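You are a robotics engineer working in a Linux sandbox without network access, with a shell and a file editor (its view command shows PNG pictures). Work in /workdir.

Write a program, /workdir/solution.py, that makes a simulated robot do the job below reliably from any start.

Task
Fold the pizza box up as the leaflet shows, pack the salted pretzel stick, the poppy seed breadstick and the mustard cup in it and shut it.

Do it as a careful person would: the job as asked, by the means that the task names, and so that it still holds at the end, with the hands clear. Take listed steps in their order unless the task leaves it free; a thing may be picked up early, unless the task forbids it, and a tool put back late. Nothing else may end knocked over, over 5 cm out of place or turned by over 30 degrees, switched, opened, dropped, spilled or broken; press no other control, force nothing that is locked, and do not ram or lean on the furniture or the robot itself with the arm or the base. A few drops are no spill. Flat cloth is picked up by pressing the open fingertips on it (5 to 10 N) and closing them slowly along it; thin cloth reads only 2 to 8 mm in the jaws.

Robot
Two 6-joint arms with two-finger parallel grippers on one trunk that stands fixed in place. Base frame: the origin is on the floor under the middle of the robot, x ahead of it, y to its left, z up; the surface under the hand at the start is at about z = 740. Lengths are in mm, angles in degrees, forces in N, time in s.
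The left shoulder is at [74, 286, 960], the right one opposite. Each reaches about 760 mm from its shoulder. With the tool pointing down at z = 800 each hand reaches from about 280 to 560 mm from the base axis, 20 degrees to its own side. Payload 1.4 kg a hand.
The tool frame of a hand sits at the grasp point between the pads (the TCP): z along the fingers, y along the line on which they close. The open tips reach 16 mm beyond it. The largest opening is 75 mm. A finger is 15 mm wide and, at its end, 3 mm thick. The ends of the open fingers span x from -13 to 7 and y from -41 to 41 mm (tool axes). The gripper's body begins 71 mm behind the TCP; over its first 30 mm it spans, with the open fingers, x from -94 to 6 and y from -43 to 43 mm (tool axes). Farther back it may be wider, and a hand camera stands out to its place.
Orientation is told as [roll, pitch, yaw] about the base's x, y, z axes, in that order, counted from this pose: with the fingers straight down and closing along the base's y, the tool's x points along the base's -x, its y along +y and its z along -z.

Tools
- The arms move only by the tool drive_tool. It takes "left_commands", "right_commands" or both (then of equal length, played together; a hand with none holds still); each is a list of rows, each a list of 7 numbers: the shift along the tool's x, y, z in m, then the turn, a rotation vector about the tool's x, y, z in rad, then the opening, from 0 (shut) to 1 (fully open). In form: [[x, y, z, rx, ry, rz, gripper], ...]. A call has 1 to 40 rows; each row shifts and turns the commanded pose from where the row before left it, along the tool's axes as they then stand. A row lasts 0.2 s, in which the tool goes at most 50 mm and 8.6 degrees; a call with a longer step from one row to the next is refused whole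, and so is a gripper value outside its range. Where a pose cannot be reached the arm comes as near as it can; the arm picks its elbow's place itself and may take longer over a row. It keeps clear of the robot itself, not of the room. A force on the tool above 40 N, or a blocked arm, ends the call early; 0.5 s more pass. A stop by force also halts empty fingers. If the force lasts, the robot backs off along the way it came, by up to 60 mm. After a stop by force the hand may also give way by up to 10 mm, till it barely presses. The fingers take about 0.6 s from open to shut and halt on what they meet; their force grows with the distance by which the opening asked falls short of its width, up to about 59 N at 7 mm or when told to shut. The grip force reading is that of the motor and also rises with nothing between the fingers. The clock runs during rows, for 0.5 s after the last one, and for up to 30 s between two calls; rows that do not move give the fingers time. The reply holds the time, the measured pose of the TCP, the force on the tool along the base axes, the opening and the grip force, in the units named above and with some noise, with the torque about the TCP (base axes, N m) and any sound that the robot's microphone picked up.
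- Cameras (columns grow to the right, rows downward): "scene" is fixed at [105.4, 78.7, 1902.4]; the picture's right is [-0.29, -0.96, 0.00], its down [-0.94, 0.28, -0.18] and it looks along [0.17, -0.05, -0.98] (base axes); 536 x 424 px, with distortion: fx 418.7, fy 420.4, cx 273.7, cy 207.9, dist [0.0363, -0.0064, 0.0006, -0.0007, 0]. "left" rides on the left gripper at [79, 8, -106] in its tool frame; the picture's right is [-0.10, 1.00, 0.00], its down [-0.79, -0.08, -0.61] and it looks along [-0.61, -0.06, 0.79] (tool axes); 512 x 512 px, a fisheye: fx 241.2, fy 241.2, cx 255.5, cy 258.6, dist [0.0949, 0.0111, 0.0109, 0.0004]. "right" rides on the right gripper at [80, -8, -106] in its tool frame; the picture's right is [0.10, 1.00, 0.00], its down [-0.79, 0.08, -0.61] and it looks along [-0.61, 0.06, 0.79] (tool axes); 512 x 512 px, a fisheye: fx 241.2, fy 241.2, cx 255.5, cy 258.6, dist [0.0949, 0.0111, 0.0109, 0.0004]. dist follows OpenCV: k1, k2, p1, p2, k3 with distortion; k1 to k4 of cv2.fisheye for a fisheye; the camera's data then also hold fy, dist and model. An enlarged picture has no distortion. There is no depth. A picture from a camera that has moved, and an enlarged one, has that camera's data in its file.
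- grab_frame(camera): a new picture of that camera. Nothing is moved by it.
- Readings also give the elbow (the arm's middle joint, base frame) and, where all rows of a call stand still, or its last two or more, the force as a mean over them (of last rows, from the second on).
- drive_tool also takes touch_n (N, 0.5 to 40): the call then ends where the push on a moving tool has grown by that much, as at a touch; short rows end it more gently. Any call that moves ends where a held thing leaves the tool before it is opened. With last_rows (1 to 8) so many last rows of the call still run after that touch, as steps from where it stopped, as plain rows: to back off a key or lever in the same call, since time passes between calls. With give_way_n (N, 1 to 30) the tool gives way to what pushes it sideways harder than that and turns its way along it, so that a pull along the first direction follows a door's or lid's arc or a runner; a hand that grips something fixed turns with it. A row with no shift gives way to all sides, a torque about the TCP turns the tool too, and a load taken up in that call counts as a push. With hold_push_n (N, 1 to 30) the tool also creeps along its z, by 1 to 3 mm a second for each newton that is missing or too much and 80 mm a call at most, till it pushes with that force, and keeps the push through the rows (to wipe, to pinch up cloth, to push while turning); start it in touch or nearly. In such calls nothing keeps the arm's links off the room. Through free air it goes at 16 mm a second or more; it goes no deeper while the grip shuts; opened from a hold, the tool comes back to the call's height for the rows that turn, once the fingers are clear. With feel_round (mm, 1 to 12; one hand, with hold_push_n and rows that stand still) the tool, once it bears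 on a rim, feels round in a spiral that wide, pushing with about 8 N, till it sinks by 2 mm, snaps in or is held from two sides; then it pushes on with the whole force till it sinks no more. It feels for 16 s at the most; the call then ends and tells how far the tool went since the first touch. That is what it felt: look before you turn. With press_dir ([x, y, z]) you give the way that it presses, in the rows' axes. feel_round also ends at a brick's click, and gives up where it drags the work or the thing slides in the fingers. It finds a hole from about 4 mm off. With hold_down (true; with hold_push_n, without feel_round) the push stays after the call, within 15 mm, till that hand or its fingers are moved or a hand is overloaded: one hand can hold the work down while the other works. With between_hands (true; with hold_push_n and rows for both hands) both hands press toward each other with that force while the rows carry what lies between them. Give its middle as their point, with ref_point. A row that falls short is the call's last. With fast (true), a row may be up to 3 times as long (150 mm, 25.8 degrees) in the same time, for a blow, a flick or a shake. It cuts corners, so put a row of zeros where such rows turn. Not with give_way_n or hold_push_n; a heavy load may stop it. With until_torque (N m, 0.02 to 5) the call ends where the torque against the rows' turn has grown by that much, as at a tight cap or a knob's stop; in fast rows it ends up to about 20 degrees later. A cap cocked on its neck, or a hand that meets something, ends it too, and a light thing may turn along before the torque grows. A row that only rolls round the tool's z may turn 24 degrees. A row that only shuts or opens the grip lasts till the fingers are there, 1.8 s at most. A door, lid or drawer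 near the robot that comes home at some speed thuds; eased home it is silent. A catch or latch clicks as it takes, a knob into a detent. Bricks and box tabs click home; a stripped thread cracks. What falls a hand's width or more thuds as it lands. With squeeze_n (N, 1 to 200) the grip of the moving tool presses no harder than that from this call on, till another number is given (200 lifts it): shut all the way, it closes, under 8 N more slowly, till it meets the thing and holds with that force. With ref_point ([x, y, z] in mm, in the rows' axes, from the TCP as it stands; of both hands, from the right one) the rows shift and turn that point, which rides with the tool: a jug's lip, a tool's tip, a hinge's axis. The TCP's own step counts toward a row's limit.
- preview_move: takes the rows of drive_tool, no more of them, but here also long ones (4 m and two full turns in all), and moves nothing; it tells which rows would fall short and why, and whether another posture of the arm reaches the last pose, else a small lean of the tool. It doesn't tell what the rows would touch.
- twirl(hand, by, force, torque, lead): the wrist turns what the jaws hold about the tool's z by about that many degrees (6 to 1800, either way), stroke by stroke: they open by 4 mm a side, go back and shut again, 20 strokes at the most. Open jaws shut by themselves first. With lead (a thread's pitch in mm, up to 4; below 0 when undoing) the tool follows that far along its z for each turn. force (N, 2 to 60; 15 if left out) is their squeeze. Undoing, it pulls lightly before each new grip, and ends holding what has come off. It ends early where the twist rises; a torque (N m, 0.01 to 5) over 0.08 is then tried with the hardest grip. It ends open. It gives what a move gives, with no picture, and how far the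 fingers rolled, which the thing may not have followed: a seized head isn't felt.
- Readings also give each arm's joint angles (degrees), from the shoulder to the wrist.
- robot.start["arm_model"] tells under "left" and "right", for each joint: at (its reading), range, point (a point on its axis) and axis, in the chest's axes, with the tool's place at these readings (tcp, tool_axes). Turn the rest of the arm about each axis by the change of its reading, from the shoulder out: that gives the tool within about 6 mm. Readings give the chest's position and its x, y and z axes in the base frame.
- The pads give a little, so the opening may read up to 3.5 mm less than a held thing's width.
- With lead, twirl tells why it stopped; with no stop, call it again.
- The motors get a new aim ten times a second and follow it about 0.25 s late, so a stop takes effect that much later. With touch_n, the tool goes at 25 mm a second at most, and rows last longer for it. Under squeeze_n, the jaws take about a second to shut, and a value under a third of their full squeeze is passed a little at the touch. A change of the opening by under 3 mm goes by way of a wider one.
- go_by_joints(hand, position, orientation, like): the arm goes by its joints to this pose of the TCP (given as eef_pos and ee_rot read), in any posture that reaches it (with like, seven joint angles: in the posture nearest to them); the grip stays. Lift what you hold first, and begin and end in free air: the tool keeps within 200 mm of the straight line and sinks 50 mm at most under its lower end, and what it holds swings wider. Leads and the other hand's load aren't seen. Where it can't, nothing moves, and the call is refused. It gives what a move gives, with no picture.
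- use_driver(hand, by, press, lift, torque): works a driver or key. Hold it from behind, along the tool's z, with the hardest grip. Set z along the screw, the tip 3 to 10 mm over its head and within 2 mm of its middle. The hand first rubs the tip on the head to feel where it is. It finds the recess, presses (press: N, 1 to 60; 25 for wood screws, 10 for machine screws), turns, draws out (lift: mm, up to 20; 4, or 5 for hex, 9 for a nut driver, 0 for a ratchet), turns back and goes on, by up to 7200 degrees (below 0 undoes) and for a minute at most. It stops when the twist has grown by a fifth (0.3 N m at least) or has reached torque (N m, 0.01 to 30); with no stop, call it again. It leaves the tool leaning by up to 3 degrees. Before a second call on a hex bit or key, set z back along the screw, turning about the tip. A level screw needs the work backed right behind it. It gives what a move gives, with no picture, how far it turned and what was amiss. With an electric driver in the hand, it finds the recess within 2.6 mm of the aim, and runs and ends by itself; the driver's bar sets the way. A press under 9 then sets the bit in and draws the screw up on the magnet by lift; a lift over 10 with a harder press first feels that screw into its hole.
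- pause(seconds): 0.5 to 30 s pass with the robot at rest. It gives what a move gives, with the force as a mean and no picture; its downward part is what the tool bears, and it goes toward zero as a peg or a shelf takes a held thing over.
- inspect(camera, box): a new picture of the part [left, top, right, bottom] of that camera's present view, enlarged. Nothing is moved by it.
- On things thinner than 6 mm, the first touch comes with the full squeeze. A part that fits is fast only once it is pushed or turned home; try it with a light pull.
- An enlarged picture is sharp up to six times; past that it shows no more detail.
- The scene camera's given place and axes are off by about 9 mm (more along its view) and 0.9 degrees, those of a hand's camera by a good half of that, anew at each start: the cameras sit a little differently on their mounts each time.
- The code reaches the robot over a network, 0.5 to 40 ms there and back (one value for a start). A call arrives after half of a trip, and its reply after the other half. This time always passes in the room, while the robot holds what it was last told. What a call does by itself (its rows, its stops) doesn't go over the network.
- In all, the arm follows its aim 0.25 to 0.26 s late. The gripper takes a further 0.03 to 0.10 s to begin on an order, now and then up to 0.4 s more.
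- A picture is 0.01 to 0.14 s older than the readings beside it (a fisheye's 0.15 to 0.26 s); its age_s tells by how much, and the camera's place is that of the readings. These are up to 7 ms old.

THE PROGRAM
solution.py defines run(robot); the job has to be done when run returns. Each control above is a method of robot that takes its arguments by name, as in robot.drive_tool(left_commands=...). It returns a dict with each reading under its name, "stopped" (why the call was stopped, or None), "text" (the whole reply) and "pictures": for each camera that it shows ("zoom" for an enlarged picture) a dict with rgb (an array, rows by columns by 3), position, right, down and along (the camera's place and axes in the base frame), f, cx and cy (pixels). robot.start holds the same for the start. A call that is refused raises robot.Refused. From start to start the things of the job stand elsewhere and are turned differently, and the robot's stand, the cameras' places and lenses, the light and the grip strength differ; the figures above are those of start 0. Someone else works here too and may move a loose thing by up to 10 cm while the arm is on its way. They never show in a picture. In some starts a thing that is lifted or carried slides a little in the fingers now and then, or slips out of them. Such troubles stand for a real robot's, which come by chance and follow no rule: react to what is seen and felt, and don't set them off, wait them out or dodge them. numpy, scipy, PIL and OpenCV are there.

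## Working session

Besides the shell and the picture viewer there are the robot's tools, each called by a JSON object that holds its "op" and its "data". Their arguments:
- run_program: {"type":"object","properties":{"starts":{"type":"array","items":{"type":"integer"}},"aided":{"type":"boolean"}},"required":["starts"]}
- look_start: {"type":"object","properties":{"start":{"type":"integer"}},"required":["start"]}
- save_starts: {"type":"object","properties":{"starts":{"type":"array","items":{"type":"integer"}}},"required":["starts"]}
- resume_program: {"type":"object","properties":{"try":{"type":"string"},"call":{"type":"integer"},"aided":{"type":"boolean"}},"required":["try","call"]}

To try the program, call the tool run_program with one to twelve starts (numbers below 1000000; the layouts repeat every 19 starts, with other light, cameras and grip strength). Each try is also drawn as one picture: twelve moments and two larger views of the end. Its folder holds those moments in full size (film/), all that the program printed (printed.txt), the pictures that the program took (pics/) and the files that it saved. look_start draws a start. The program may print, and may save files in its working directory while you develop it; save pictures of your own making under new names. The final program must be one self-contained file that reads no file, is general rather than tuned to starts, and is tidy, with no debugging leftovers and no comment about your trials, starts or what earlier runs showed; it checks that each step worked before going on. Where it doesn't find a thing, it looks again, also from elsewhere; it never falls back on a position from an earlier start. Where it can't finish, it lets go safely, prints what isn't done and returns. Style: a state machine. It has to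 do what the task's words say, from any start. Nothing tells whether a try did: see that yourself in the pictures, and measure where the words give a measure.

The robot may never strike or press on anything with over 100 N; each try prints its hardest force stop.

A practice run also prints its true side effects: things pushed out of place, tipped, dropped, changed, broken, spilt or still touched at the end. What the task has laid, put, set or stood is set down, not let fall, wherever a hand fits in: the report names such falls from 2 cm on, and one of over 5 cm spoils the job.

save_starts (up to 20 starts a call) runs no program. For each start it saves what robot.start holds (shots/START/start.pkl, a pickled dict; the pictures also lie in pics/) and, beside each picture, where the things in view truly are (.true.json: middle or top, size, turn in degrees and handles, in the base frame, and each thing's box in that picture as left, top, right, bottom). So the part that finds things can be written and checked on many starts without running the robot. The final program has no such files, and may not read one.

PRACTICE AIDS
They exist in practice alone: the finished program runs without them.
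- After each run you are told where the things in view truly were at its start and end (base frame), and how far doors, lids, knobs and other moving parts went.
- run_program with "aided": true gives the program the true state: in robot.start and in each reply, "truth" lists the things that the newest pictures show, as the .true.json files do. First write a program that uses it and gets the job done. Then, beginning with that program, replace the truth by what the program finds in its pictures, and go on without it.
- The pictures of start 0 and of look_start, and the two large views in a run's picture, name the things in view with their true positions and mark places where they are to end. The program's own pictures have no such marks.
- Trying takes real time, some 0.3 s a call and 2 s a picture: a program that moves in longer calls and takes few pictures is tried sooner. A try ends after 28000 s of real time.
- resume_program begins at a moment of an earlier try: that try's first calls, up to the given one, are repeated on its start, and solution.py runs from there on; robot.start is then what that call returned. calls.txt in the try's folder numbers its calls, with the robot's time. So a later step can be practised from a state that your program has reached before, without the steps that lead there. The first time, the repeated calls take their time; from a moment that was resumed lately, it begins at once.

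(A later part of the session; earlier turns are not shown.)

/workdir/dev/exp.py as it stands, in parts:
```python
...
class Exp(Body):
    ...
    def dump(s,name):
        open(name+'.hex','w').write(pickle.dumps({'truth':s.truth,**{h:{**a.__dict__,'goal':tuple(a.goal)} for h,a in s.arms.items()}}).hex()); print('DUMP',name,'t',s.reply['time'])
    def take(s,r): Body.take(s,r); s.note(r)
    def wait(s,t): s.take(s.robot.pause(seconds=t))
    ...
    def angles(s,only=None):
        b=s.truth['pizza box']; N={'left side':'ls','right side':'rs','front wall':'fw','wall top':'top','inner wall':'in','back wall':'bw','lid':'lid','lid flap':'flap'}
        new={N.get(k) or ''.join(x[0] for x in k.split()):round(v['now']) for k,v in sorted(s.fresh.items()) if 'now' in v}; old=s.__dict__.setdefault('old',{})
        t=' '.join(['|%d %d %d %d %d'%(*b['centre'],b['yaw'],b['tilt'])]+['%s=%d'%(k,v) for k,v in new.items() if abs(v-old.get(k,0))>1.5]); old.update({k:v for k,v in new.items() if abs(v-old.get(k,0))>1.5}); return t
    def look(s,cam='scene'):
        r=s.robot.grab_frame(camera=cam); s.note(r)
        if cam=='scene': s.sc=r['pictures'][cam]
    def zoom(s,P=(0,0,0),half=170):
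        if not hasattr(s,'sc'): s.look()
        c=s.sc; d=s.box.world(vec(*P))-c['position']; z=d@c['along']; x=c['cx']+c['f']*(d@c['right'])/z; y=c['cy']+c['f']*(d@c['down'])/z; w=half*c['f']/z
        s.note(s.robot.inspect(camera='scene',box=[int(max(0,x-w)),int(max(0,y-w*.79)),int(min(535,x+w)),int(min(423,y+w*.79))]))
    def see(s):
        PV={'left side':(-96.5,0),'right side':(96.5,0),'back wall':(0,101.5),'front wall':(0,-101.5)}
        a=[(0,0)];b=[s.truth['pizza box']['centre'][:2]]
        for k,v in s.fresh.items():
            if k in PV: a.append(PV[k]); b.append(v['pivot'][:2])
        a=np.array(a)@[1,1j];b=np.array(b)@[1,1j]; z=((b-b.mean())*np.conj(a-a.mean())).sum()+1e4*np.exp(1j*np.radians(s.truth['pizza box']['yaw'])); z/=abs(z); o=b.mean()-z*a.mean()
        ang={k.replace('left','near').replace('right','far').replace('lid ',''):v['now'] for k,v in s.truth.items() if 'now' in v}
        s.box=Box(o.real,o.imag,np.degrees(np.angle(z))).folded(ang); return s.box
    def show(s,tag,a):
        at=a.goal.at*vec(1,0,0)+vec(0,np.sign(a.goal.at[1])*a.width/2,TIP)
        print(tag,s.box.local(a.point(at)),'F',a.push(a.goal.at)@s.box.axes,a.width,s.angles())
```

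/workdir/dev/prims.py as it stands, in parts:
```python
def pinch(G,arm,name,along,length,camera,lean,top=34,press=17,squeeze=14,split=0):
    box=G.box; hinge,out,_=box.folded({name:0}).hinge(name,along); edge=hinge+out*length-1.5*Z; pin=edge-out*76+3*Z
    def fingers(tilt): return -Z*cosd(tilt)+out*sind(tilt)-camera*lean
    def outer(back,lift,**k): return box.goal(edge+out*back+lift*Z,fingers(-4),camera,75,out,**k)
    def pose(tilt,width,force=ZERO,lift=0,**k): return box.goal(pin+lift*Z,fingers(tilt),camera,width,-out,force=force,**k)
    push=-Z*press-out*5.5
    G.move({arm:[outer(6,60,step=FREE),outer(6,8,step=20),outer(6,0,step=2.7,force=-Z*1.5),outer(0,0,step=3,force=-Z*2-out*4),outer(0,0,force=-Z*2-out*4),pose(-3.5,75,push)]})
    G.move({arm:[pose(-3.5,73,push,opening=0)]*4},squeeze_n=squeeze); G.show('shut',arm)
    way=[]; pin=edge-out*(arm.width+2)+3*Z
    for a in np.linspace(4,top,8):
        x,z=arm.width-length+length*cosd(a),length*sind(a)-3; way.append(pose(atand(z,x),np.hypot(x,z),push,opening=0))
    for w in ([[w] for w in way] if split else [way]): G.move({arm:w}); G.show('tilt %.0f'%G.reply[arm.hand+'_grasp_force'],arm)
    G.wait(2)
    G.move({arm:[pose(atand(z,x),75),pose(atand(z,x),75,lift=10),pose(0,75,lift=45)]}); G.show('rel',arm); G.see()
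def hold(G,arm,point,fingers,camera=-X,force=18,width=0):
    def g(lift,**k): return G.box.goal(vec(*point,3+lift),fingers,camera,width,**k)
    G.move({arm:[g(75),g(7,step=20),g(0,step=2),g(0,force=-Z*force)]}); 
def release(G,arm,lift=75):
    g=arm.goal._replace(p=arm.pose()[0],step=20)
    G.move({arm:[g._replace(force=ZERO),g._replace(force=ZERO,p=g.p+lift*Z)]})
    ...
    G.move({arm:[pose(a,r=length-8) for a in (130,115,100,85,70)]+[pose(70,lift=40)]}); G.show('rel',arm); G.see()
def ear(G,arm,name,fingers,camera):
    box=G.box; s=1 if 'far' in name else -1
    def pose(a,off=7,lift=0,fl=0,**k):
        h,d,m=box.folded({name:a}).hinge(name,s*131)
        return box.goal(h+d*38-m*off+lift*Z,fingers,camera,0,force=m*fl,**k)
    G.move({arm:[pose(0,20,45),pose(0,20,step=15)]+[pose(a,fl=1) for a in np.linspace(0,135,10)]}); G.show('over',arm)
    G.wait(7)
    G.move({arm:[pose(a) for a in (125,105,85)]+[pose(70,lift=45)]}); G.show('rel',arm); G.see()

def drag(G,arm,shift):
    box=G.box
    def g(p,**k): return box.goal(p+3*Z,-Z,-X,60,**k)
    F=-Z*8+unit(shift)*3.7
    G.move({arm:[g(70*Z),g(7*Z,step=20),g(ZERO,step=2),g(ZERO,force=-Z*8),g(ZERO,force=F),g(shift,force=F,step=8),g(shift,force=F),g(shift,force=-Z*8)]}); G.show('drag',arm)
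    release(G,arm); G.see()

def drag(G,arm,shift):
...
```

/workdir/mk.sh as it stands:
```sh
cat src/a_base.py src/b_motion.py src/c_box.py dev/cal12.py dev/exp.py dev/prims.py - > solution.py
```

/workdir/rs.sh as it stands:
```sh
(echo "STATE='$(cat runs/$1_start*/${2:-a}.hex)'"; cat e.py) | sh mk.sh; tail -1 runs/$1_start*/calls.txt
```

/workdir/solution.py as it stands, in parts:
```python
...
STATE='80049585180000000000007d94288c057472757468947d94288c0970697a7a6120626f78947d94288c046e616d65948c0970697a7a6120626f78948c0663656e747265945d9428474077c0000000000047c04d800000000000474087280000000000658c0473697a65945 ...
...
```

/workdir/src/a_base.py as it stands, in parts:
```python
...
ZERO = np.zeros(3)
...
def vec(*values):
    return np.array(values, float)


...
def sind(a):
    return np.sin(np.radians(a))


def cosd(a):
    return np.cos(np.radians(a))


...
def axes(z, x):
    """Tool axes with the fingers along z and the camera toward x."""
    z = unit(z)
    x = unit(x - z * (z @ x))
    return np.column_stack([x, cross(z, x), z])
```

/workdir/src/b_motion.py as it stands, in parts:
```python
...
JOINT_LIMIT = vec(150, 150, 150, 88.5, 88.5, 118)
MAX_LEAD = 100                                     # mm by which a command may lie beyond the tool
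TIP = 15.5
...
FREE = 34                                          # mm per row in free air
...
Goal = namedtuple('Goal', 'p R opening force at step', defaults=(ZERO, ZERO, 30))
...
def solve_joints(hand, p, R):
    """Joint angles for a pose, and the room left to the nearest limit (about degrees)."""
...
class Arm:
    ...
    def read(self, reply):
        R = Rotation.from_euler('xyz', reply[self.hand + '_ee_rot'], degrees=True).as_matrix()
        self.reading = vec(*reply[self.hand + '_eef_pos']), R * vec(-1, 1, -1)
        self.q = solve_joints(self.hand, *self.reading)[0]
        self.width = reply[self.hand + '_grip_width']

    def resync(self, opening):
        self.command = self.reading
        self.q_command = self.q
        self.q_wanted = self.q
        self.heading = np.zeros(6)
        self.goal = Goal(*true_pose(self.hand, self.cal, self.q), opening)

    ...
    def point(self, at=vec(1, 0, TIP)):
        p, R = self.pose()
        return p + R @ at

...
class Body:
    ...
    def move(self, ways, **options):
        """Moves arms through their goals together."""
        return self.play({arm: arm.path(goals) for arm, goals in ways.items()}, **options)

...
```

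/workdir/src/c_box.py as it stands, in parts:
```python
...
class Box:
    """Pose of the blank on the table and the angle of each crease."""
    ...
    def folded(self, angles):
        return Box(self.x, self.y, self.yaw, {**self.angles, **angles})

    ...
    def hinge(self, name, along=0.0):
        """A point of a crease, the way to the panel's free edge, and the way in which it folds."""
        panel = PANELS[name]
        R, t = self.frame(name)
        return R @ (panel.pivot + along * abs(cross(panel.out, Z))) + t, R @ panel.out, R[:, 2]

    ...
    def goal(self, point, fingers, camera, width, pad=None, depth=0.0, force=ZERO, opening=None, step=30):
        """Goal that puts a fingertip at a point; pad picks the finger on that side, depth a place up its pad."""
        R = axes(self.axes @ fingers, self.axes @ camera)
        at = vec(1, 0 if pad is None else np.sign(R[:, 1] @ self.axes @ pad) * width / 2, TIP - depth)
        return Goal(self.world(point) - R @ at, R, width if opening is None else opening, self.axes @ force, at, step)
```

```bash
cd /workdir && cat >> dev/prims.py <<'E'
def fork(G,arm,name,along,length,camera,lean,slant=-12):
    box=G.box; hinge,out,_=box.folded({name:0}).hinge(name,along); start=box.angles[name]; depth=min(26,length*sind(start)-1)
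    def pose(a,opening,back=0,lift=0,**k):
        _,d,m=box.folded({name:a}).hinge(name,along)
        return box.goal(hinge+d*length-m*1.5+out*back+lift*Z,-Z*cosd(slant)+out*sind(slant)-camera*lean,camera,max(opening+4,3) if not back else opening,out,depth*np.hypot(1,lean),opening=max(opening,0),**k)
    G.move({arm:[pose(start,54,7,depth+20,step=FREE),pose(start,54,7,6,step=12),pose(start,54,7,step=3),pose(start,46,-1,step=4)]},squeeze_n=200); G.show('hook',arm)
    way=[pose(a,depth/np.tan(np.radians(a-slant))+3/sind(a-slant)-5) for a in start+(90+slant-start)*vec(0,.06,.14,.25,.38,.52,.68,.84,1)]
    G.move({arm:way}); G.show('fork',arm); G.see()
    return depth
def bend(G,arm,name,along,radius,camera,lean,angles,force=4):
    box=G.box
    def pose(a):
        h,d,m=box.folded({name:a}).hinge(name,along)
        return box.goal(h+d*radius,-d-camera*lean,camera,0,force=-Z*force)
    G.move({arm:[pose(a) for a in angles]}); G.show('bend',arm)
def letgo(G,arm,opening=40,lift=50):
    g=arm.goal._replace(force=ZERO,opening=opening,step=20)
    G.move({arm:[g,g,g._replace(p=g.p-g.R[:,2]*lift)]}); G.show('let',arm); G.see()
E
cat > e.py <<'E'
def run(robot):
    G=Exp(robot,STATE); R=G.R; L=G.L
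    release(G,L); G.move({L:[Goal(vec(300,300,900),axes(-Z,-X),0,step=FREE)]}); G.look(); G.see()
    for name,lean in (('far side',.4),('near side',0)):
        for i in range(4):
            if G.box.angles[name]<7: pinch(G,R,name,-40,51.5,-Y,0)
            if G.box.angles[name]<7: continue
            d=fork(G,R,name,-40,51.5,-Y,lean)
            if d>18 and R.width>1: break
            letgo(G,R)
        bend(G,R,name,-40,51.5-d,-Y,lean,np.linspace(85,140,9)); G.wait(7); G.show('held',R)
        bend(G,R,name,-40,51.5-d,-Y,lean,np.linspace(130,82,6),force=1)
        letgo(G,R)
    G.dump('a')
E
sh rs.sh 039
```

```text
137 156.6 s drive_tool
```

{"op": "resume_program", "data": {"try": "039_start12", "call": 9, "aided": true}}

```text
start 12: the program crashed; ended at 63 s after 33 calls; force stops 0; side effects: none; picture: runs/045_start12/film.png
truly, at the start (base frame, mm): pizza box middle [417.0, -61.0, 741.0], turned 6.0 degrees; salted pretzel stick middle [316.0, -386.0, 766.0], turned 55.0 degrees; pizza box inside top [417.0, -59.0, 743.0], turned 6.0 degrees; poppy seed breadstick middle [372.0, -429.0, 766.0], turned 50.0 degrees; mustard cup middle [230.0, 421.0, 755.0], turned 170.0 degrees; pizza box left front ear middle [309.0, -200.0, 741.0], turned to -0.0 degrees (shut 90.0, open 0.0); pizza box inner wall middle [436.0, -245.0, 741.0], turned to 0.0 degrees (shut 90.0, open 0.0); pizza box wall top middle [433.0, -217.0, 741.0], turned to -0.0 degrees (shut 90.0, open 0.0); pizza box front wall middle [430.0, -188.0, 741.0], turned to -0.0 degrees (shut 90.0, open 0.0); white serving board middle [344.0, -408.0, 746.0], turned -37.0 degrees; pizza box lid flap middle [381.0, 304.0, 741.0], turned to 0.0 degrees (shut 90.0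, open 0.0); pizza box left side middle [296.0, -73.0, 741.0], turned to 0.0 degrees (shut 90.0, open 0.0); pizza box left lid wing middle [281.0, 179.0, 741.0], turned to 0.0 degrees (shut 90.0, open 0.0); pizza box right front ear middle [551.0, -176.0, 741.0], turned to -0.0 degrees (shut 90.0, open 0.0); pizza box lid middle [393.0, 187.0, 741.0], turned to 0.0 degrees (shut 90.0, open 0.0); pizza box left back ear middle [283.0, 53.0, 741.0], turned to 0.0 degrees (shut 90.0, open 0.0)
truly, at the end (base frame, mm): pizza box middle [302.0, -56.0, 742.0], turned 0.0 degrees; salted pretzel stick middle [316.0, -386.0, 766.0], turned 55.0 degrees; pizza box inside top [302.0, -55.0, 743.0], turned 0.0 degrees; poppy seed breadstick middle [372.0, -429.0, 766.0], turned 50.0 degrees; mustard cup middle [230.0, 421.0, 755.0], turned 170.0 degrees; pizza box right side middle [423.0, -57.0, 747.0], turned to 13.5 degrees (shut 90.0, open 0.0); pizza box right front ear middle [422.0, -185.0, 747.0], turned to -0.1 degrees (shut 90.0, open 0.0); pizza box lid flap middle [305.0, 310.0, 742.0], turned to -0.0 degrees (shut 90.0, open 0.0); pizza box right back ear middle [424.0, 70.0, 747.0], turned to 0.0 degrees (shut 90.0, open 0.0); pizza box front wall middle [301.0, -184.0, 742.0], turned to 0.0 degrees (shut 90.0, open 0.0); pizza box wall top middle [301.0, -212.0, 742.0], turned to -0.0 degrees (shut 90.0, open 0.0); pizza box lid middle [304.0, 193.0, 742.0], turned to 0.0 degrees (shut 90.0, open 0.0); pizza box inner wall middle [301.0, -241.0, 742.0], turned to -0.0 degrees (shut 90.0, open 0.0); pizza box left lid wing middle [192.0, 197.0, 742.0], turned to 0.4 degrees (shut 90.0, open 0.0); pizza box right lid wing middle [416.0, 196.0, 742.0], turned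 to 0.1 degrees (shut 90.0, open 0.0); pizza box back wall middle [303.0, 71.0, 742.0], turned to -0.0 degrees (shut 90.0, open 0.0)
truly, parts that move: pizza box left front ear turns from 90 (shut) to 0 (open) degrees: -0 at the start, -0 to -0 on the way, 0 at the end; pizza box inner wall turns from 90 (shut) to 0 (open) degrees: 0 at the start, 0 to 0 on the way, -0 at the end; pizza box wall top turns from 90 (shut) to 0 (open) degrees: -0 at the start, -0 to -0 on the way, -0 at the end; pizza box front wall turns from 90 (shut) to 0 (open) degrees: -0 at the start, -0 to 0.2 on the way, 0 at the end; pizza box lid flap turns from 90 (shut) to 0 (open) degrees: 0 at the start, 0 to 0 on the way, -0 at the end; pizza box left side turns from 90 (shut) to 0 (open) degrees: 0 at the start, 0 to 0.1 on the way, 0.1 at the end; pizza box left lid wing turns from 90 (shut) to 0 (open) degrees: 0 at the start, 0 to 0.4 on the way, 0.4 at the end; pizza box right front ear turns from 90 (shut) to 0 (open) degrees: -0 at the start, -0.1 to -0 on the way, -0.1 at the end
UNREACH r [506. -90. 818.] [30. 75. 22. 87.  1. 69.] -2
shut [ 81.5 -37.    4.4] F [ -5.6  -0.6 -17.4] 52.2 |374 -57 741 2 0
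tilt 0 [ 85.4 -36.5   4.3] F [ -0.3  -1.3 -13.5] 29.3 |373 -58 742 3 0 rs=6
rel [ 92.1 -39.8  49.9] F [-0.3 -0.2  1.2] 74.9 |375 -58 741 3 0
shut [ 77.9 -36.5   4.6] F [ -5.6  -0.7 -17.6] 59.9 |367 -57 741 2 0
tilt 3 [ 83.1 -35.8   5.2] F [ -2.8  -0.7 -12.7] 50.2 |364 -56 741 2 0 rs=32
rel [ 85.8 -41.9  49.1] F [-0.1  0.2  0.2] 75.0 |360 -56 741 1 0 rs=12
hook [146.2 -35.8   2.7] F [-0.2  0.  -0.3] 46.2 |360 -56 741 1 0
fork [103.8 -34.8  41.8] F [ 0.7 -0.1 -0.6] 8.4 |328 -56 750 1 4 rs=34
let [165.8 -53.7  85. ] F [ 0.1 -0.1 -0.6] 40.3 |324 -56 741 0 0 rs=13
hook [145.4 -34.7   3. ] F [-0.2 -0.1 -0.2] 46.4 |324 -56 741 0 0
!! 62.6 ['stopped in row 9 (right hand): the held thing left the tool; the commanded pose is now the measured one']
Traceback (most recent call last):
  File "solution.py", line 510, in run
    d=fork(G,R,name,-40,51.5,-Y,lean)
  File "solution.py", line 491, in fork
    G.move({arm:way}); G.show('fork',arm); G.see()
    ~~~~~~^^^^^^^^^^^
  File "solution.py", line 269, in move
    return self.play({arm: arm.path(goals) for arm, goals in ways.items()}, **options)
           ~~~~~~~~~^^^^^^^^^^^^^^^^^^^^^^^^^^^^^^^^^^^^^^^^^^^^^^^^^^^^^^^^^^^^^^^^^^
  File "solution.py", line 294, in play
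    raise Upset(self.reply['stopped'] or 'a pose was out of reach')
<run_path>.Upset: stopped in row 9 (right hand): the held thing left the tool; the commanded pose is now the measured one
```

```bash
cd /workdir; python - <<'E'
s=open('dev/prims.py').read()
a=s.index("def hold"); b=s.index("def ear")
s=s[:a]+'''def hold(G,arm,point,fingers,camera=-X,force=22,width=0,bias=ZERO):
    def g(lift,**k): return G.box.goal(vec(*point,3+lift),fingers,camera,width,**k)
    G.move({arm:[g(75,step=FREE),g(7,step=20),g(0,step=2),g(0,force=-Z*force),g(0,force=-Z*force+bias)]}); 
def release(G,arm,lift=75):
    g=arm.goal._replace(p=arm.pose()[0],step=20)
    G.move({arm:[g._replace(force=ZERO),g._replace(force=ZERO,p=g.p+lift*Z)]})
def sweep(G,arm,name,along,length,camera,lean,slant=-12,split=0):
    box=G.box; hinge,out,_=box.folded({name:0}).hinge(name,along); start=box.angles[name]; depth=min(20,length*sind(start)-1)
    def pose(a,back=0,lift=0,fc=0,fl=0,r=length,**k):
        _,d,m=box.folded({name:a}).hinge(name,along); tilt=np.interp(a,(50,100),(slant,0))
        return box.goal(hinge+d*r-m*1.5+out*back+lift*Z,-Z*cosd(tilt)+out*sind(tilt)-camera*lean,camera,50,out,np.interp(a,(35,60,85,105),(depth,18,18,0)),force=m*fl-d*fc,**k)
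    def need(a): return min(.27*(a-start),np.interp(a,(50,75,135),(5.3,4.3,3.2)))
    G.move({arm:[pose(start,6,35,step=FREE),pose(start,6,6,step=12),pose(start,6,step=3),pose(start,fc=4.5,step=3)]}); G.show('hook',arm)
    way=[pose(a,fc=np.interp(a,(25,70),(4.5,0)),fl=need(a)) for a in np.arange(start+6,86,7)]
    for w in ([[w] for w in way] if split else [way]): G.move({arm:w}); G.show('up',arm)
    G.move({arm:[pose(a,fl=np.interp(a,(90,135),(4.5,6)),r=np.interp(a,(85,105),(length,length-14))) for a in np.linspace(92,135,7)]}); G.show('over',arm)
    G.wait(7)
    G.move({arm:[pose(a,r=length-10) for a in (130,115,100,85,70)]+[pose(70,lift=40)]}); G.show('rel',arm); G.see()
'''+s[b:]
open('dev/prims.py','w').write(s)
E
cat > e.py <<'E'
def run(robot):
    G=Exp(robot,STATE); R=G.R; L=G.L
    for name,lean,s in (('near side',.2,-1),('far side',.5,1)):
        release(G,L); G.move({L:[G.box.goal(vec(-s*50,80,80),vec(.1,-.5,-1),-X,0,step=FREE)],R:[G.box.goal(vec(s*110,-70,75),vec(0,.2,-1),-Y,75,step=FREE)]}); G.look('right'); G.see()
        hold(G,L,(-s*50,50),vec(.1,-.5,-1),bias=s*3*X)
        for i in range(3):
            if G.box.angles[name]<7: pinch(G,R,name,-55,51.5,-Y,0,top=30)
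        sweep(G,R,name,-50,51.5,-Y,lean,split=s<0)
    G.dump('a')
    if min(G.box.angles['near side'],G.box.angles['far side'])<50: return
    ear(G,R,'far front ear',vec(.1,.2,-1),-Y)
    ear(G,R,'near front ear',vec(0,.2,-1),-Y)
    G.look(); G.dump('b')
E
sh rs.sh 039
```

```text
137 156.6 s drive_tool
```

{"op": "resume_program", "data": {"try": "039_start12", "call": 9, "aided": true}}

```text
start 12: the program ran to its end; ended at 99 s after 68 calls; force stops 0; side effects: snack box is still touched; picture: runs/046_start12/film.png
truly, at the start (base frame, mm): pizza box middle [417.0, -61.0, 741.0], turned 6.0 degrees; salted pretzel stick middle [316.0, -386.0, 766.0], turned 55.0 degrees; pizza box inside top [417.0, -59.0, 743.0], turned 6.0 degrees; poppy seed breadstick middle [372.0, -429.0, 766.0], turned 50.0 degrees; mustard cup middle [230.0, 421.0, 755.0], turned 170.0 degrees; pizza box left front ear middle [309.0, -200.0, 741.0], turned to -0.0 degrees (shut 90.0, open 0.0); pizza box inner wall middle [436.0, -245.0, 741.0], turned to 0.0 degrees (shut 90.0, open 0.0); pizza box wall top middle [433.0, -217.0, 741.0], turned to -0.0 degrees (shut 90.0, open 0.0); pizza box front wall middle [430.0, -188.0, 741.0], turned to -0.0 degrees (shut 90.0, open 0.0); white serving board middle [344.0, -408.0, 746.0], turned -37.0 degrees; pizza box lid flap middle [381.0, 304.0, 741.0], turned to 0.0 degrees (shut 90.0, open 0.0); pizza box left side middle [296.0, -73.0, 741.0], turned to 0.0 degrees (shut 90.0, open 0.0); pizza box left lid wing middle [281.0, 179.0, 741.0], turned to 0.0 degrees (shut 90.0, open 0.0); pizza box right front ear middle [551.0, -176.0, 741.0], turned to -0.0 degrees (shut 90.0, open 0.0); pizza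 box lid middle [393.0, 187.0, 741.0], turned to 0.0 degrees (shut 90.0, open 0.0); pizza box left back ear middle [283.0, 53.0, 741.0], turned to 0.0 degrees (shut 90.0, open 0.0)
truly, at the end (base frame, mm): pizza box middle [391.0, -61.0, 741.0], turned 6.0 degrees; salted pretzel stick middle [316.0, -386.0, 766.0], turned 55.0 degrees; pizza box inside top [391.0, -60.0, 743.0], turned 6.0 degrees; poppy seed breadstick middle [372.0, -429.0, 766.0], turned 50.0 degrees; mustard cup middle [230.0, 421.0, 755.0], turned 170.0 degrees; pizza box left side middle [285.0, -73.0, 765.0], turned to 65.4 degrees (shut 90.0, open 0.0); pizza box back wall middle [377.0, 65.0, 741.0], turned to 0.1 degrees (shut 90.0, open 0.0); pizza box left back ear middle [271.0, 52.0, 765.0], turned to 0.1 degrees (shut 90.0, open 0.0); pizza box right side middle [513.0, -48.0, 745.0], turned to 7.0 degrees (shut 90.0, open 0.0); pizza box right front ear middle [527.0, -174.0, 745.0], turned to 0.0 degrees (shut 90.0, open 0.0); pizza box front wall middle [406.0, -188.0, 742.0], turned to 0.2 degrees (shut 90.0, open 0.0); pizza box wall top middle [409.0, -217.0, 742.0], turned to -0.0 degrees (shut 90.0, open 0.0); pizza box right back ear middle [498.0, 78.0, 745.0], turned to 0.1 degrees (shut 90.0, open 0.0); pizza box inner wall middle [412.0, -245.0, 742.0], turned to -0.0 degrees (shut 90.0, open 0.0); pizza box left front ear middle [299.0, -200.0, 765.0], turned to 0.0 degrees (shut 90.0, open 0.0); pizza box lid middle [363.0, 186.0, 742.0], turned to -0.1 degrees (shut 90.0, open 0.0)
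truly, parts that move: pizza box left front ear turns from 90 (shut) to 0 (open) degrees: -0 at the start, -0 to -0 on the way, 0 at the end; pizza box inner wall turns from 90 (shut) to 0 (open) degrees: 0 at the start, 0 to 0 on the way, -0 at the end; pizza box wall top turns from 90 (shut) to 0 (open) degrees: -0 at the start, -0 to -0 on the way, -0 at the end; pizza box front wall turns from 90 (shut) to 0 (open) degrees: -0 at the start, -0 to 0.2 on the way, 0.2 at the end; pizza box lid flap turns from 90 (shut) to 0 (open) degrees: 0 at the start, 0 to 0 on the way, 0 at the end; pizza box left side turns from 90 (shut) to 0 (open) degrees: 0 at the start, 0 to 114.9 on the way, 65.4 at the end; pizza box left lid wing turns from 90 (shut) to 0 (open) degrees: 0 at the start, 0 to 0 on the way, 0 at the end; pizza box right front ear turns from 90 (shut) to 0 (open) degrees: -0 at the start, -0 to -0 on the way, 0 at the end
shut [-78.1 -54.9   2.3] F [  5.7   0.1 -16.6] 69.0 |386 -59 741 4 0
tilt 9 [-79.6 -55.9   3.8] F [  5.8   0.1 -17.1] 65.5 |386 -59 741 4 0 ls=30
rel [-76.9 -55.6  49.2] F [-0.1  0.1  0. ] 74.9 |386 -59 741 4 0 ls=12
hook [-144.9  -47.9    1.1] F [ 4.2 -0.3 -1.2] 51.5 |386 -59 741 4 0
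up [-143.6  -48.4    6.6] F [ 4.8  0.2 -0.4] 51.5 |386 -59 741 4 0 ls=18
up [-138.6  -51.2   14.2] F [ 5.2  0.9 -0.3] 51.3 |388 -60 741 5 0 ls=27
up [-134.3  -53.9   19.3] F [4.9 1.2 2. ] 51.5 |389 -61 742 6 0 ls=33
up [-132.4  -54.1   22.3] F [4.9 1.1 1.7] 51.5 |390 -61 742 6 0 ls=37
up [-130.2  -55.    24.5] F [4.8 1.2 2. ] 51.5 |390 -61 742 6 0 ls=40
up [-129.4  -55.8   24.4] F [5.  1.2 2.4] 51.5 |391 -61 741 6 0
up [-129.1  -56.    24.7] F [5.3 1.1 2.2] 51.5 |391 -61 741 6 0
up [-126.1  -56.3   27.9] F [5.2 1.1 1.9] 51.5 |391 -61 741 6 0 ls=46
up [-124.5  -56.5   29.5] F [5.4 0.9 2.1] 51.5 |391 -61 741 6 0 ls=49
up [-122.5  -56.6   31.4] F [6.  0.9 0.8] 51.5 |391 -62 741 7 0 ls=52
over [-78.5 -52.7  29.5] F [ 4.9  0.2 -4.8] 51.5 |392 -61 741 7 0 ls=114
rel [-113.2  -44.5   74.1] F [ 0.4 -0.2 -1.7] 50.9 |392 -61 741 7 0 ls=65
UNREACH r [ 515. -101.  818.] [29. 75. 22. 87.  0. 73.] -2
shut [ 78.3 -51.3   4.4] F [ -5.9  -0.4 -17.5] 68.8 |392 -61 741 7 0
tilt 0 [ 87.8 -51.3   4.7] F [ -5.   -0.4 -10.6] 44.6 |391 -62 741 6 0 rs=10
rel [ 76.3 -56.3  47. ] F [-0.   0.2  0.7] 75.0 |391 -62 741 6 0
UNREACH r [527. -99. 796.] [19. 78. 22. 87. 28. 80.] -5
UNREACH r [527. -99. 767.] [19. 81. 22. 83. 28. 80.] -4
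UNREACH r [527. -99. 761.] [19. 82. 22. 83. 28. 80.] -4
UNREACH r [ 521. -100.  761.] [20. 83. 23. 88. 28. 79.] -2
hook [128.8 -45.2   6. ] F [-2.3 -0.  -2.2] 51.5 |391 -62 741 6 0 rs=0
UNREACH r [ 520. -100.  766.] [20. 82. 23. 88. 29. 79.] -2
UNREACH r [ 518. -100.  772.] [20. 81. 23. 88. 29. 79.] -4
UNREACH r [ 515. -101.  778.] [20. 79. 23. 88. 30. 78.] -5
UNREACH r [ 512. -101.  783.] [21. 76. 28. 88. 29. 78.] -2
up [ 64.5 -44.4  28.7] F [-0.2 -0.1  0.7] 51.5 |391 -61 741 6 0 rs=7
over [ 14.5 -58.9   5.2] F [-0.1 -0.3  0.2] 50.0 |391 -61 741 6 0
rel [112.5 -41.7  73.8] F [ 0.1 -0.  -0.1] 50.0 |391 -61 741 6 0
DUMP a t 99.3
```

```bash
cd /workdir; python - <<'E'
s=open('dev/prims.py').read()
s=s.replace("fl=np.interp(a,(90,135),(4.5,6)),r=np.interp(a,(85,105),(length,length-14)))","fl=np.interp(a,(90,135),(5,7.5)),r=np.interp(a,(85,105),(length,length-11)))")
s=s.replace("(5.3,4.3,3.2)","(5.5,5,5)")
s=s.replace("np.hypot(x,z),push,opening=0))","np.hypot(x,z),push+out*2.5*a/top,opening=0))")
a=s.index("def drag")
s=s[:a]+'''def carry(G,arm,name,along,camera,x,y,yaw):
    def g(box,lift,w,**k):
        h,d,m=box.folded({name:85}).hinge(name,along)
        return box.goal(h+d*24+lift*Z,-d,camera,w,**k)
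    b=G.box; to=Box(x,y,yaw)
    G.move({arm:[g(b,60,45,step=FREE),g(b,0,45,step=15),g(b,0,22),g(b,0,10),g(b,0,0),g(b,0,0)]},squeeze_n=200); G.show('grip',arm)
    G.move({arm:[g(to,0,0,step=12)]}); G.show('carry',arm)
    G.move({arm:[g(to,0,45),g(to,0,45),g(to,60,45)]}); G.show('let',arm); G.see()
def side(G,name,lean):
    R=G.R; L=G.L; s=1 if 'far' in name else -1
    G.move({L:[G.box.goal(vec(-s*50,80,80),vec(.1,-.5,-1),-X,0,step=FREE)],R:[G.box.goal(vec(s*110,-70,75),vec(0,.2,-1),-Y,75,step=FREE)]}); G.look('right'); G.see()
    hold(G,L,(-s*50,50),vec(.1,-.5,-1),bias=s*3*X)
    for i in range(3):
        if G.box.angles[name]<7: pinch(G,R,name,-55,51.5,-Y,0,top=30)
    sweep(G,R,name,-45,51.5,-Y,lean)
    release(G,L)
'''
open('dev/prims.py','w').write(s)
s=open('src/b_motion.py').read()
s=s.replace("MAX_LEAD = 100","MAX_LEAD = 115")
open('src/b_motion.py','w').write(s)
E
cat > e.py <<'E'
def run(robot):
    G=Exp(robot); R=G.R; L=G.L
    side(G,'near side',.2)
    carry(G,R,'near side',-45,-Y,355,-55,0)
    side(G,'far side',.4)
    carry(G,R,'near side',-45,-Y,385,-55,0)
    G.look(); G.dump('a')
E
sh mk.sh < e.py
```

```text
(no output)
```

{"op": "run_program", "data": {"starts": [12], "aided": true}}

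```text
start 12: the program crashed; ended at 87 s after 60 calls; force stops 0; side effects: none; picture: runs/047_start12/film.png
truly, at the start (base frame, mm): pizza box middle [417.0, -61.0, 741.0], turned 6.0 degrees; salted pretzel stick middle [316.0, -386.0, 766.0], turned 55.0 degrees; pizza box inside top [417.0, -59.0, 743.0], turned 6.0 degrees; poppy seed breadstick middle [372.0, -429.0, 766.0], turned 50.0 degrees; mustard cup middle [230.0, 421.0, 755.0], turned 170.0 degrees; pizza box left front ear middle [309.0, -200.0, 741.0], turned to -0.0 degrees (shut 90.0, open 0.0); pizza box inner wall middle [436.0, -245.0, 741.0], turned to 0.0 degrees (shut 90.0, open 0.0); pizza box wall top middle [433.0, -217.0, 741.0], turned to -0.0 degrees (shut 90.0, open 0.0); pizza box front wall middle [430.0, -188.0, 741.0], turned to -0.0 degrees (shut 90.0, open 0.0); white serving board middle [344.0, -408.0, 746.0], turned -37.0 degrees; pizza box lid flap middle [381.0, 304.0, 741.0], turned to 0.0 degrees (shut 90.0, open 0.0); pizza box left side middle [296.0, -73.0, 741.0], turned to 0.0 degrees (shut 90.0, open 0.0); pizza box left lid wing middle [281.0, 179.0, 741.0], turned to 0.0 degrees (shut 90.0, open 0.0); pizza box right front ear middle [551.0, -176.0, 741.0], turned to -0.0 degrees (shut 90.0, open 0.0); pizza box lid middle [393.0, 187.0, 741.0], turned to 0.0 degrees (shut 90.0, open 0.0); pizza box left back ear middle [283.0, 53.0, 741.0], turned to 0.0 degrees (shut 90.0, open 0.0)
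truly, at the end (base frame, mm): pizza box middle [356.0, -55.0, 741.0], turned 0.0 degrees; salted pretzel stick middle [316.0, -386.0, 766.0], turned 55.0 degrees; pizza box inside top [356.0, -53.0, 743.0], turned 0.0 degrees; poppy seed breadstick middle [372.0, -429.0, 766.0], turned 50.0 degrees; mustard cup middle [230.0, 421.0, 755.0], turned 170.0 degrees; pizza box right side middle [456.0, -55.0, 767.0], turned to 81.9 degrees (shut 90.0, open 0.0); pizza box left side middle [255.0, -54.0, 767.0], turned to 79.6 degrees (shut 90.0, open 0.0); pizza box right front ear middle [455.0, -183.0, 767.0], turned to -0.8 degrees (shut 90.0, open 0.0); pizza box left back ear middle [255.0, 73.0, 766.0], turned to -1.1 degrees (shut 90.0, open 0.0); pizza box back wall middle [357.0, 72.0, 742.0], turned to 0.1 degrees (shut 90.0, open 0.0); pizza box front wall middle [355.0, -182.0, 742.0], turned to 0.0 degrees (shut 90.0, open 0.0); pizza box wall top middle [355.0, -211.0, 742.0], turned to -0.0 degrees (shut 90.0, open 0.0); pizza box right back ear middle [457.0, 71.0, 767.0], turned to -0.8 degrees (shut 90.0, open 0.0); pizza box inner wall middle [355.0, -239.0, 742.0], turned to -0.0 degrees (shut 90.0, open 0.0); pizza box left front ear middle [253.0, -182.0, 766.0], turned to -1.1 degrees (shut 90.0, open 0.0); pizza box lid middle [358.0, 194.0, 742.0], turned to -0.2 degrees (shut 90.0, open 0.0)
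truly, parts that move: pizza box left front ear turns from 90 (shut) to 0 (open) degrees: -0 at the start, -2.5 to -0 on the way, -1.1 at the end; pizza box inner wall turns from 90 (shut) to 0 (open) degrees: 0 at the start, 0 to 0 on the way, -0 at the end; pizza box wall top turns from 90 (shut) to 0 (open) degrees: -0 at the start, -0 to -0 on the way, -0 at the end; pizza box front wall turns from 90 (shut) to 0 (open) degrees: -0 at the start, -0 to 0.2 on the way, 0 at the end; pizza box lid flap turns from 90 (shut) to 0 (open) degrees: 0 at the start, 0 to 0 on the way, 0 at the end; pizza box left side turns from 90 (shut) to 0 (open) degrees: 0 at the start, 0 to 135.7 on the way, 79.6 at the end; pizza box left lid wing turns from 90 (shut) to 0 (open) degrees: 0 at the start, 0 to 0 on the way, 0 at the end; pizza box right front ear turns from 90 (shut) to 0 (open) degrees: -0 at the start, -9.5 to 0.2 on the way, -0.8 at the end
  -54.3  47.8] F [ 0.  -0.1 -0.1] 75.0 |418 -61 741 6 0 ls=10
hook [-145.1  -43.1    1.2] F [ 4.2  0.2 -0.6] 52.6 |418 -61 741 6 0
up [-123.7  -53.3   32.1] F [7.3 1.1 0.9] 50.4 |425 -63 741 9 0 ls=49
over [-59.5 -48.2  31. ] F [ 4.1  0.7 -4.2] 50.0 |425 -63 741 9 0 lbe=-2 lfe=-2 ls=135
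rel [-113.3  -41.5   71.2] F [-0.  -0.   0.3] 49.6 |425 -63 741 9 0 ls=80
grip [-98.9 -46.4  23.2] F [-0.4  0.3  1.4] 2.1 |425 -63 742 9 0 ls=85
carry [-170.5  -11.4   25.1] F [-0.5  0.3  0.7] 2.1 |357 -55 742 0 0
let [-170.7  -10.5   86.1] F [-0.3  0.  -0.1] 44.6 |356 -54 742 0 0 ls=80
shifted 15
shut [ 77.9 -52.6   3.9] F [ -5.9  -0.3 -17.4] 69.3 |356 -54 741 0 0
tilt 8 [ 87.1 -52.2   5.1] F [ -4.3   0.  -15.7] 58.5 |356 -54 741 0 0 rs=29
rel [ 74.5 -54.8  46.1] F [ 0.2 -0.1  0.5] 75.0 |356 -54 741 0 0 rs=11
hook [144.2 -41.1   3.2] F [-4.4 -0.2 -0.8] 50.9 |356 -54 741 0 0
up [115.5 -41.8  40.9] F [-5.6  1.  -0.8] 50.9 |356 -55 741 0 0 rs=68
over [ 66.2 -41.8  32.3] F [-4.6 -0.3 -6.4] 50.7 |356 -55 741 0 0 rbe=-6 rfe=-6 rs=138
rel [114.8 -38.1  72.1] F [ 0.   0.1 -0.1] 50.4 |356 -55 741 0 0 rbe=-1 rfe=-1 rs=82
Traceback (most recent call last):
  File "solution.py", line 493, in run
    carry(G,R,'near side',-45,-Y,385,-55,0)
    ~~~~~^^^^^^^^^^^^^^^^^^^^^^^^^^^^^^^^^^
  File "solution.py", line 477, in carry
    G.move({arm:[g(b,60,45,step=FREE),g(b,0,45,step=15),g(b,0,22),g(b,0,10),g(b,0,0),g(b,0,0)]},squeeze_n=200); G.show('grip',arm)
    ~~~~~~^^^^^^^^^^^^^^^^^^^^^^^^^^^^^^^^^^^^^^^^^^^^^^^^^^^^^^^^^^^^^^^^^^^^^^^^^^^^^^^^^^^^^^^^^^^^^^^^^^^^
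  File "solution.py", line 269, in move
    return self.play({arm: arm.path(goals) for arm, goals in ways.items()}, **options)
           ~~~~~~~~~^^^^^^^^^^^^^^^^^^^^^^^^^^^^^^^^^^^^^^^^^^^^^^^^^^^^^^^^^^^^^^^^^^
  File "solution.py", line 285, in play
    self.take(self.robot.drive_tool(**self.cleared(batch), **options))
                                      ~~~~~~~~~~~~^^^^^^^
  File "solution.py", line 310, in cleared
    raise Upset(text)
<run_path>.Upset: right hand would fall short: row 3, 4, 5, 6, 7, 8, 9, 10 (row 3: the arm would meet the other arm; short by 8.0 mm and 1.0 degrees; no clear posture reaches the last pose from here; it does with the tool turned by [15.0, 1.0, 1.0] degrees about the base axes)
```

```bash
cd /workdir; python - <<'E'
s=open('dev/prims.py').read()
a=s.index("def ear"); b=s.index("def carry")
s=s[:a]+'''def ear(G,arm,name,fingers,camera):
    box=G.box; s=1 if 'far' in name else -1
    def pose(a,off=7,lift=0,fl=0,**k):
        h,d,m=box.folded({name:a}).hinge(name,s*128)
        return box.goal(h+d*37-m*off+lift*Z,fingers,camera,0,force=m*fl,**k)
    G.move({arm:[pose(0,26,45,step=FREE),pose(0,26,step=15)]+[pose(a,fl=min(1.7,a/12)) for a in np.linspace(0,135,10)]}); G.show('over',arm)
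    G.wait(4)
    G.move({arm:[pose(a) for a in (125,105,85)]+[pose(70,lift=45)]}); G.show('rel',arm); G.see()
def ears(G,end):
    e=1 if end=='back' else -1; W,H=(G.L,G.R)[::e]
    G.move({H:[G.box.goal(vec(0,-e*50,80),vec(.1,e*.4,-1),-X,0,step=FREE)],W:[G.box.goal(vec(50,e*150,85),vec(0,-e*.2,-1),-X,0,step=FREE)]}); G.look(W.hand); G.see()
    hold(G,H,(0,-e*50),vec(.1,e*.4,-1),force=12)
    ear(G,W,'far %s ear'%end,vec(0,-e*.2,-1),-X)
    ear(G,W,'near %s ear'%end,vec(0,-e*.2,-1),-X)
    release(G,H)
'''+s[b:]
open('dev/prims.py','w').write(s)
s=open('dev/exp.py').read()
s=s.replace("    def take(s,r)","""    def sync(s):
        for a in s.arms.values():
            p,R=a.reading; s.take(s.robot.go_by_joints(hand=a.hand,position=p.tolist(),orientation=s.reply[a.hand+'_ee_rot'])); a.reading=(p,R); a.q=solve_joints(a.hand,p,R)[0]; a.resync(a.width)
    def take(s,r)""")
open('dev/exp.py','w').write(s)
E
cat > e.py <<'E'
def run(robot):
    G=Exp(robot); R=G.R; L=G.L; G.sync()
    G.move({L:[G.box.goal(vec(0,190,90),vec(0,-.3,-1),-X,0,step=FREE)]})
    carry(G,R,'far side',-45,-Y,385,-55,0)
    ears(G,'back'); ears(G,'front')
    G.move({L:[G.box.goal(vec(-50,330,130),vec(0,-.3,-1),-X,0,step=FREE)],R:[G.box.goal(vec(-50,-330,130),vec(0,.3,-1),-X,0,step=FREE)]})
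    G.zoom(); G.dump('a')
E
sh mk.sh < e.py
```

```text
(no output)
```

{"op": "resume_program", "data": {"try": "047_start12", "call": 59, "aided": true}}

```text
start 12: the program ran to its end; ended at 157 s after 48 calls; force stops 0; side effects: none; picture: runs/048_start12/film.png
truly, at the start (base frame, mm): pizza box middle [417.0, -61.0, 741.0], turned 6.0 degrees; salted pretzel stick middle [316.0, -386.0, 766.0], turned 55.0 degrees; pizza box inside top [417.0, -59.0, 743.0], turned 6.0 degrees; poppy seed breadstick middle [372.0, -429.0, 766.0], turned 50.0 degrees; mustard cup middle [230.0, 421.0, 755.0], turned 170.0 degrees; pizza box left front ear middle [309.0, -200.0, 741.0], turned to -0.0 degrees (shut 90.0, open 0.0); pizza box inner wall middle [436.0, -245.0, 741.0], turned to 0.0 degrees (shut 90.0, open 0.0); pizza box wall top middle [433.0, -217.0, 741.0], turned to -0.0 degrees (shut 90.0, open 0.0); pizza box front wall middle [430.0, -188.0, 741.0], turned to -0.0 degrees (shut 90.0, open 0.0); white serving board middle [344.0, -408.0, 746.0], turned -37.0 degrees; pizza box lid flap middle [381.0, 304.0, 741.0], turned to 0.0 degrees (shut 90.0, open 0.0); pizza box left side middle [296.0, -73.0, 741.0], turned to 0.0 degrees (shut 90.0, open 0.0); pizza box left lid wing middle [281.0, 179.0, 741.0], turned to 0.0 degrees (shut 90.0, open 0.0); pizza box right front ear middle [551.0, -176.0, 741.0], turned to -0.0 degrees (shut 90.0, open 0.0); pizza box lid middle [393.0, 187.0, 741.0], turned to 0.0 degrees (shut 90.0, open 0.0); pizza box left back ear middle [283.0, 53.0, 741.0], turned to 0.0 degrees (shut 90.0, open 0.0)
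truly, at the end (base frame, mm): pizza box middle [384.0, -53.0, 741.0], turned 0.0 degrees; salted pretzel stick middle [316.0, -386.0, 766.0], turned 55.0 degrees; pizza box inside top [384.0, -52.0, 743.0], turned 0.0 degrees; poppy seed breadstick middle [372.0, -429.0, 766.0], turned 50.0 degrees; mustard cup middle [230.0, 421.0, 755.0], turned 170.0 degrees; white serving board middle [344.0, -408.0, 746.0], turned -37.0 degrees; pizza box lid flap middle [384.0, 313.0, 742.0], turned to 0.0 degrees (shut 90.0, open 0.0); pizza box lid middle [384.0, 196.0, 742.0], turned to -0.0 degrees (shut 90.0, open 0.0); pizza box left lid wing middle [272.0, 199.0, 742.0], turned to 0.3 degrees (shut 90.0, open 0.0); pizza box inner wall middle [384.0, -238.0, 742.0], turned to 0.0 degrees (shut 90.0, open 0.0); pizza box right lid wing middle [496.0, 199.0, 742.0], turned to 0.1 degrees (shut 90.0, open 0.0); pizza box wall top middle [384.0, -210.0, 742.0], turned to 0.4 degrees (shut 90.0, open 0.0); pizza box left front ear middle [287.0, -181.0, 767.0], turned to 9.0 degrees (shut 90.0, open 0.0); pizza box left back ear middle [287.0, 73.0, 767.0], turned to 7.7 degrees (shut 90.0, open 0.0); pizza box front wall middle [384.0, -181.0, 742.0], turned to 0.2 degrees (shut 90.0, open 0.0); pizza box back wall middle [384.0, 74.0, 742.0], turned to 0.0 degrees (shut 90.0, open 0.0)
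truly, parts that move: pizza box left front ear turns from 90 (shut) to 0 (open) degrees: -0 at the start, -2.5 to 24.3 on the way, 9 at the end; pizza box inner wall turns from 90 (shut) to 0 (open) degrees: 0 at the start, 0 to 0 on the way, 0 at the end; pizza box wall top turns from 90 (shut) to 0 (open) degrees: -0 at the start, -0 to 0.4 on the way, 0.4 at the end; pizza box front wall turns from 90 (shut) to 0 (open) degrees: -0 at the start, -0 to 0.3 on the way, 0.2 at the end; pizza box lid flap turns from 90 (shut) to 0 (open) degrees: 0 at the start, 0 to 0 on the way, 0 at the end; pizza box left side turns from 90 (shut) to 0 (open) degrees: 0 at the start, 0 to 135.7 on the way, 79.7 at the end; pizza box left lid wing turns from 90 (shut) to 0 (open) degrees: 0 at the start, 0 to 0.3 on the way, 0.3 at the end; pizza box right front ear turns from 90 (shut) to 0 (open) degrees: -0 at the start, -9.5 to 151 on the way, 87 at the end
grip [ 96.8 -46.9  21.1] F [0.2 0.3 0.8] 2.1 |354 -55 741 -1 0 rs=84
carry [126.4 -47.   24.4] F [ 0.5  0.4 -0.7] 2.1 |383 -54 743 0 1
let [128.3 -46.1  83.8] F [-0.2  0.2  0.8] 44.8 |383 -54 742 0 0 rs=82
over [79.5 81.7 37.7] F [ 0.2 -2.2 -0.7] 0.0 |383 -54 741 0 0 ls=80 rbe=148 rs=77
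rel [ 70.3 118.9  83. ] F [ 0.  -0.5 -0.7] 0.0 |383 -55 741 0 0 rbe=86
over [-102.9  125.3   39.4] F [ 0.4 -8.9 -6.6] 0.0 |383 -55 741 0 0 lbe=21 ls=95
rel [-71.9 114.2  84.9] F [ 0.3  0.4 -0.6] 0.0 |383 -55 741 0 0 lbe=8 ls=80
over [ 83.4 -81.5  40.3] F [ 0.3  2.2 -1.3] 0.0 |383 -55 741 0 0 rfe=151
rel [  73.2 -119.7   84.6] F [ 0.   0.5 -0.5] 0.0 |383 -55 741 0 0 rfe=87
over [-100.7 -120.7   41. ] F [ 0.   9.2 -7.6] 0.0 |384 -54 741 0 0 lfe=24 ls=95
rel [ -68.3 -119.3   85.4] F [-0.3  0.8 -1.8] 0.0 |384 -53 741 0 0 lfe=9 ls=80
DUMP a t 157.3
```

```bash
cd /workdir && python - <<'E'
s=open('dev/prims.py').read()
a=s.index("def ear("); b=s.index("def ears")
s=s[:a]+'''def follow(G,arm,pose,stages,normal,slack=8,more=.8,tag=''):
    extra=0
    for stage in stages:
        G.move({arm:[pose(a,extra=extra) for a in stage]})
        for i in range(3):
            g=arm.goal; lag=G.box.axes@normal(stage[-1])@(g.p+g.R@g.at-arm.point(g.at))
            G.show('%s%d lag %d +%.1f'%(tag,stage[-1],lag,extra),arm)
            if lag<slack: break
            extra+=more; G.move({arm:[pose(stage[-1],extra=extra)]})
def ear(G,arm,name,fingers,camera):
    box=G.box; s=1 if 'far' in name else -1; e=1 if 'back' in name else -1
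    def pose(a,off=7,lift=0,extra=None,**k):
        h,d,m=box.folded({name:a}).hinge(name,s*128); c=camera-Y*e*(s<0)*np.interp(a,(20,100),(1.2,0))
        return box.goal(h+d*41-m*off+lift*Z,fingers,c,0,force=ZERO if extra is None else m*(min(2,a/10)+extra),**k)
    G.move({arm:[pose(0,24,45,step=FREE),pose(0,24,step=15)]})
    follow(G,arm,pose,[(0,15,30,45),(60,75,90),(105,120,135)],lambda a:box.folded({name:a}).hinge(name)[2])
    G.wait(3)
    G.move({arm:[pose(a) for a in (125,105,85)]+[pose(70,lift=45)]}); G.show('rel',arm); G.see()
'''+s[b:]
open('dev/prims.py','w').write(s)
E
sh mk.sh < e.py
```

```text
(no output)
```

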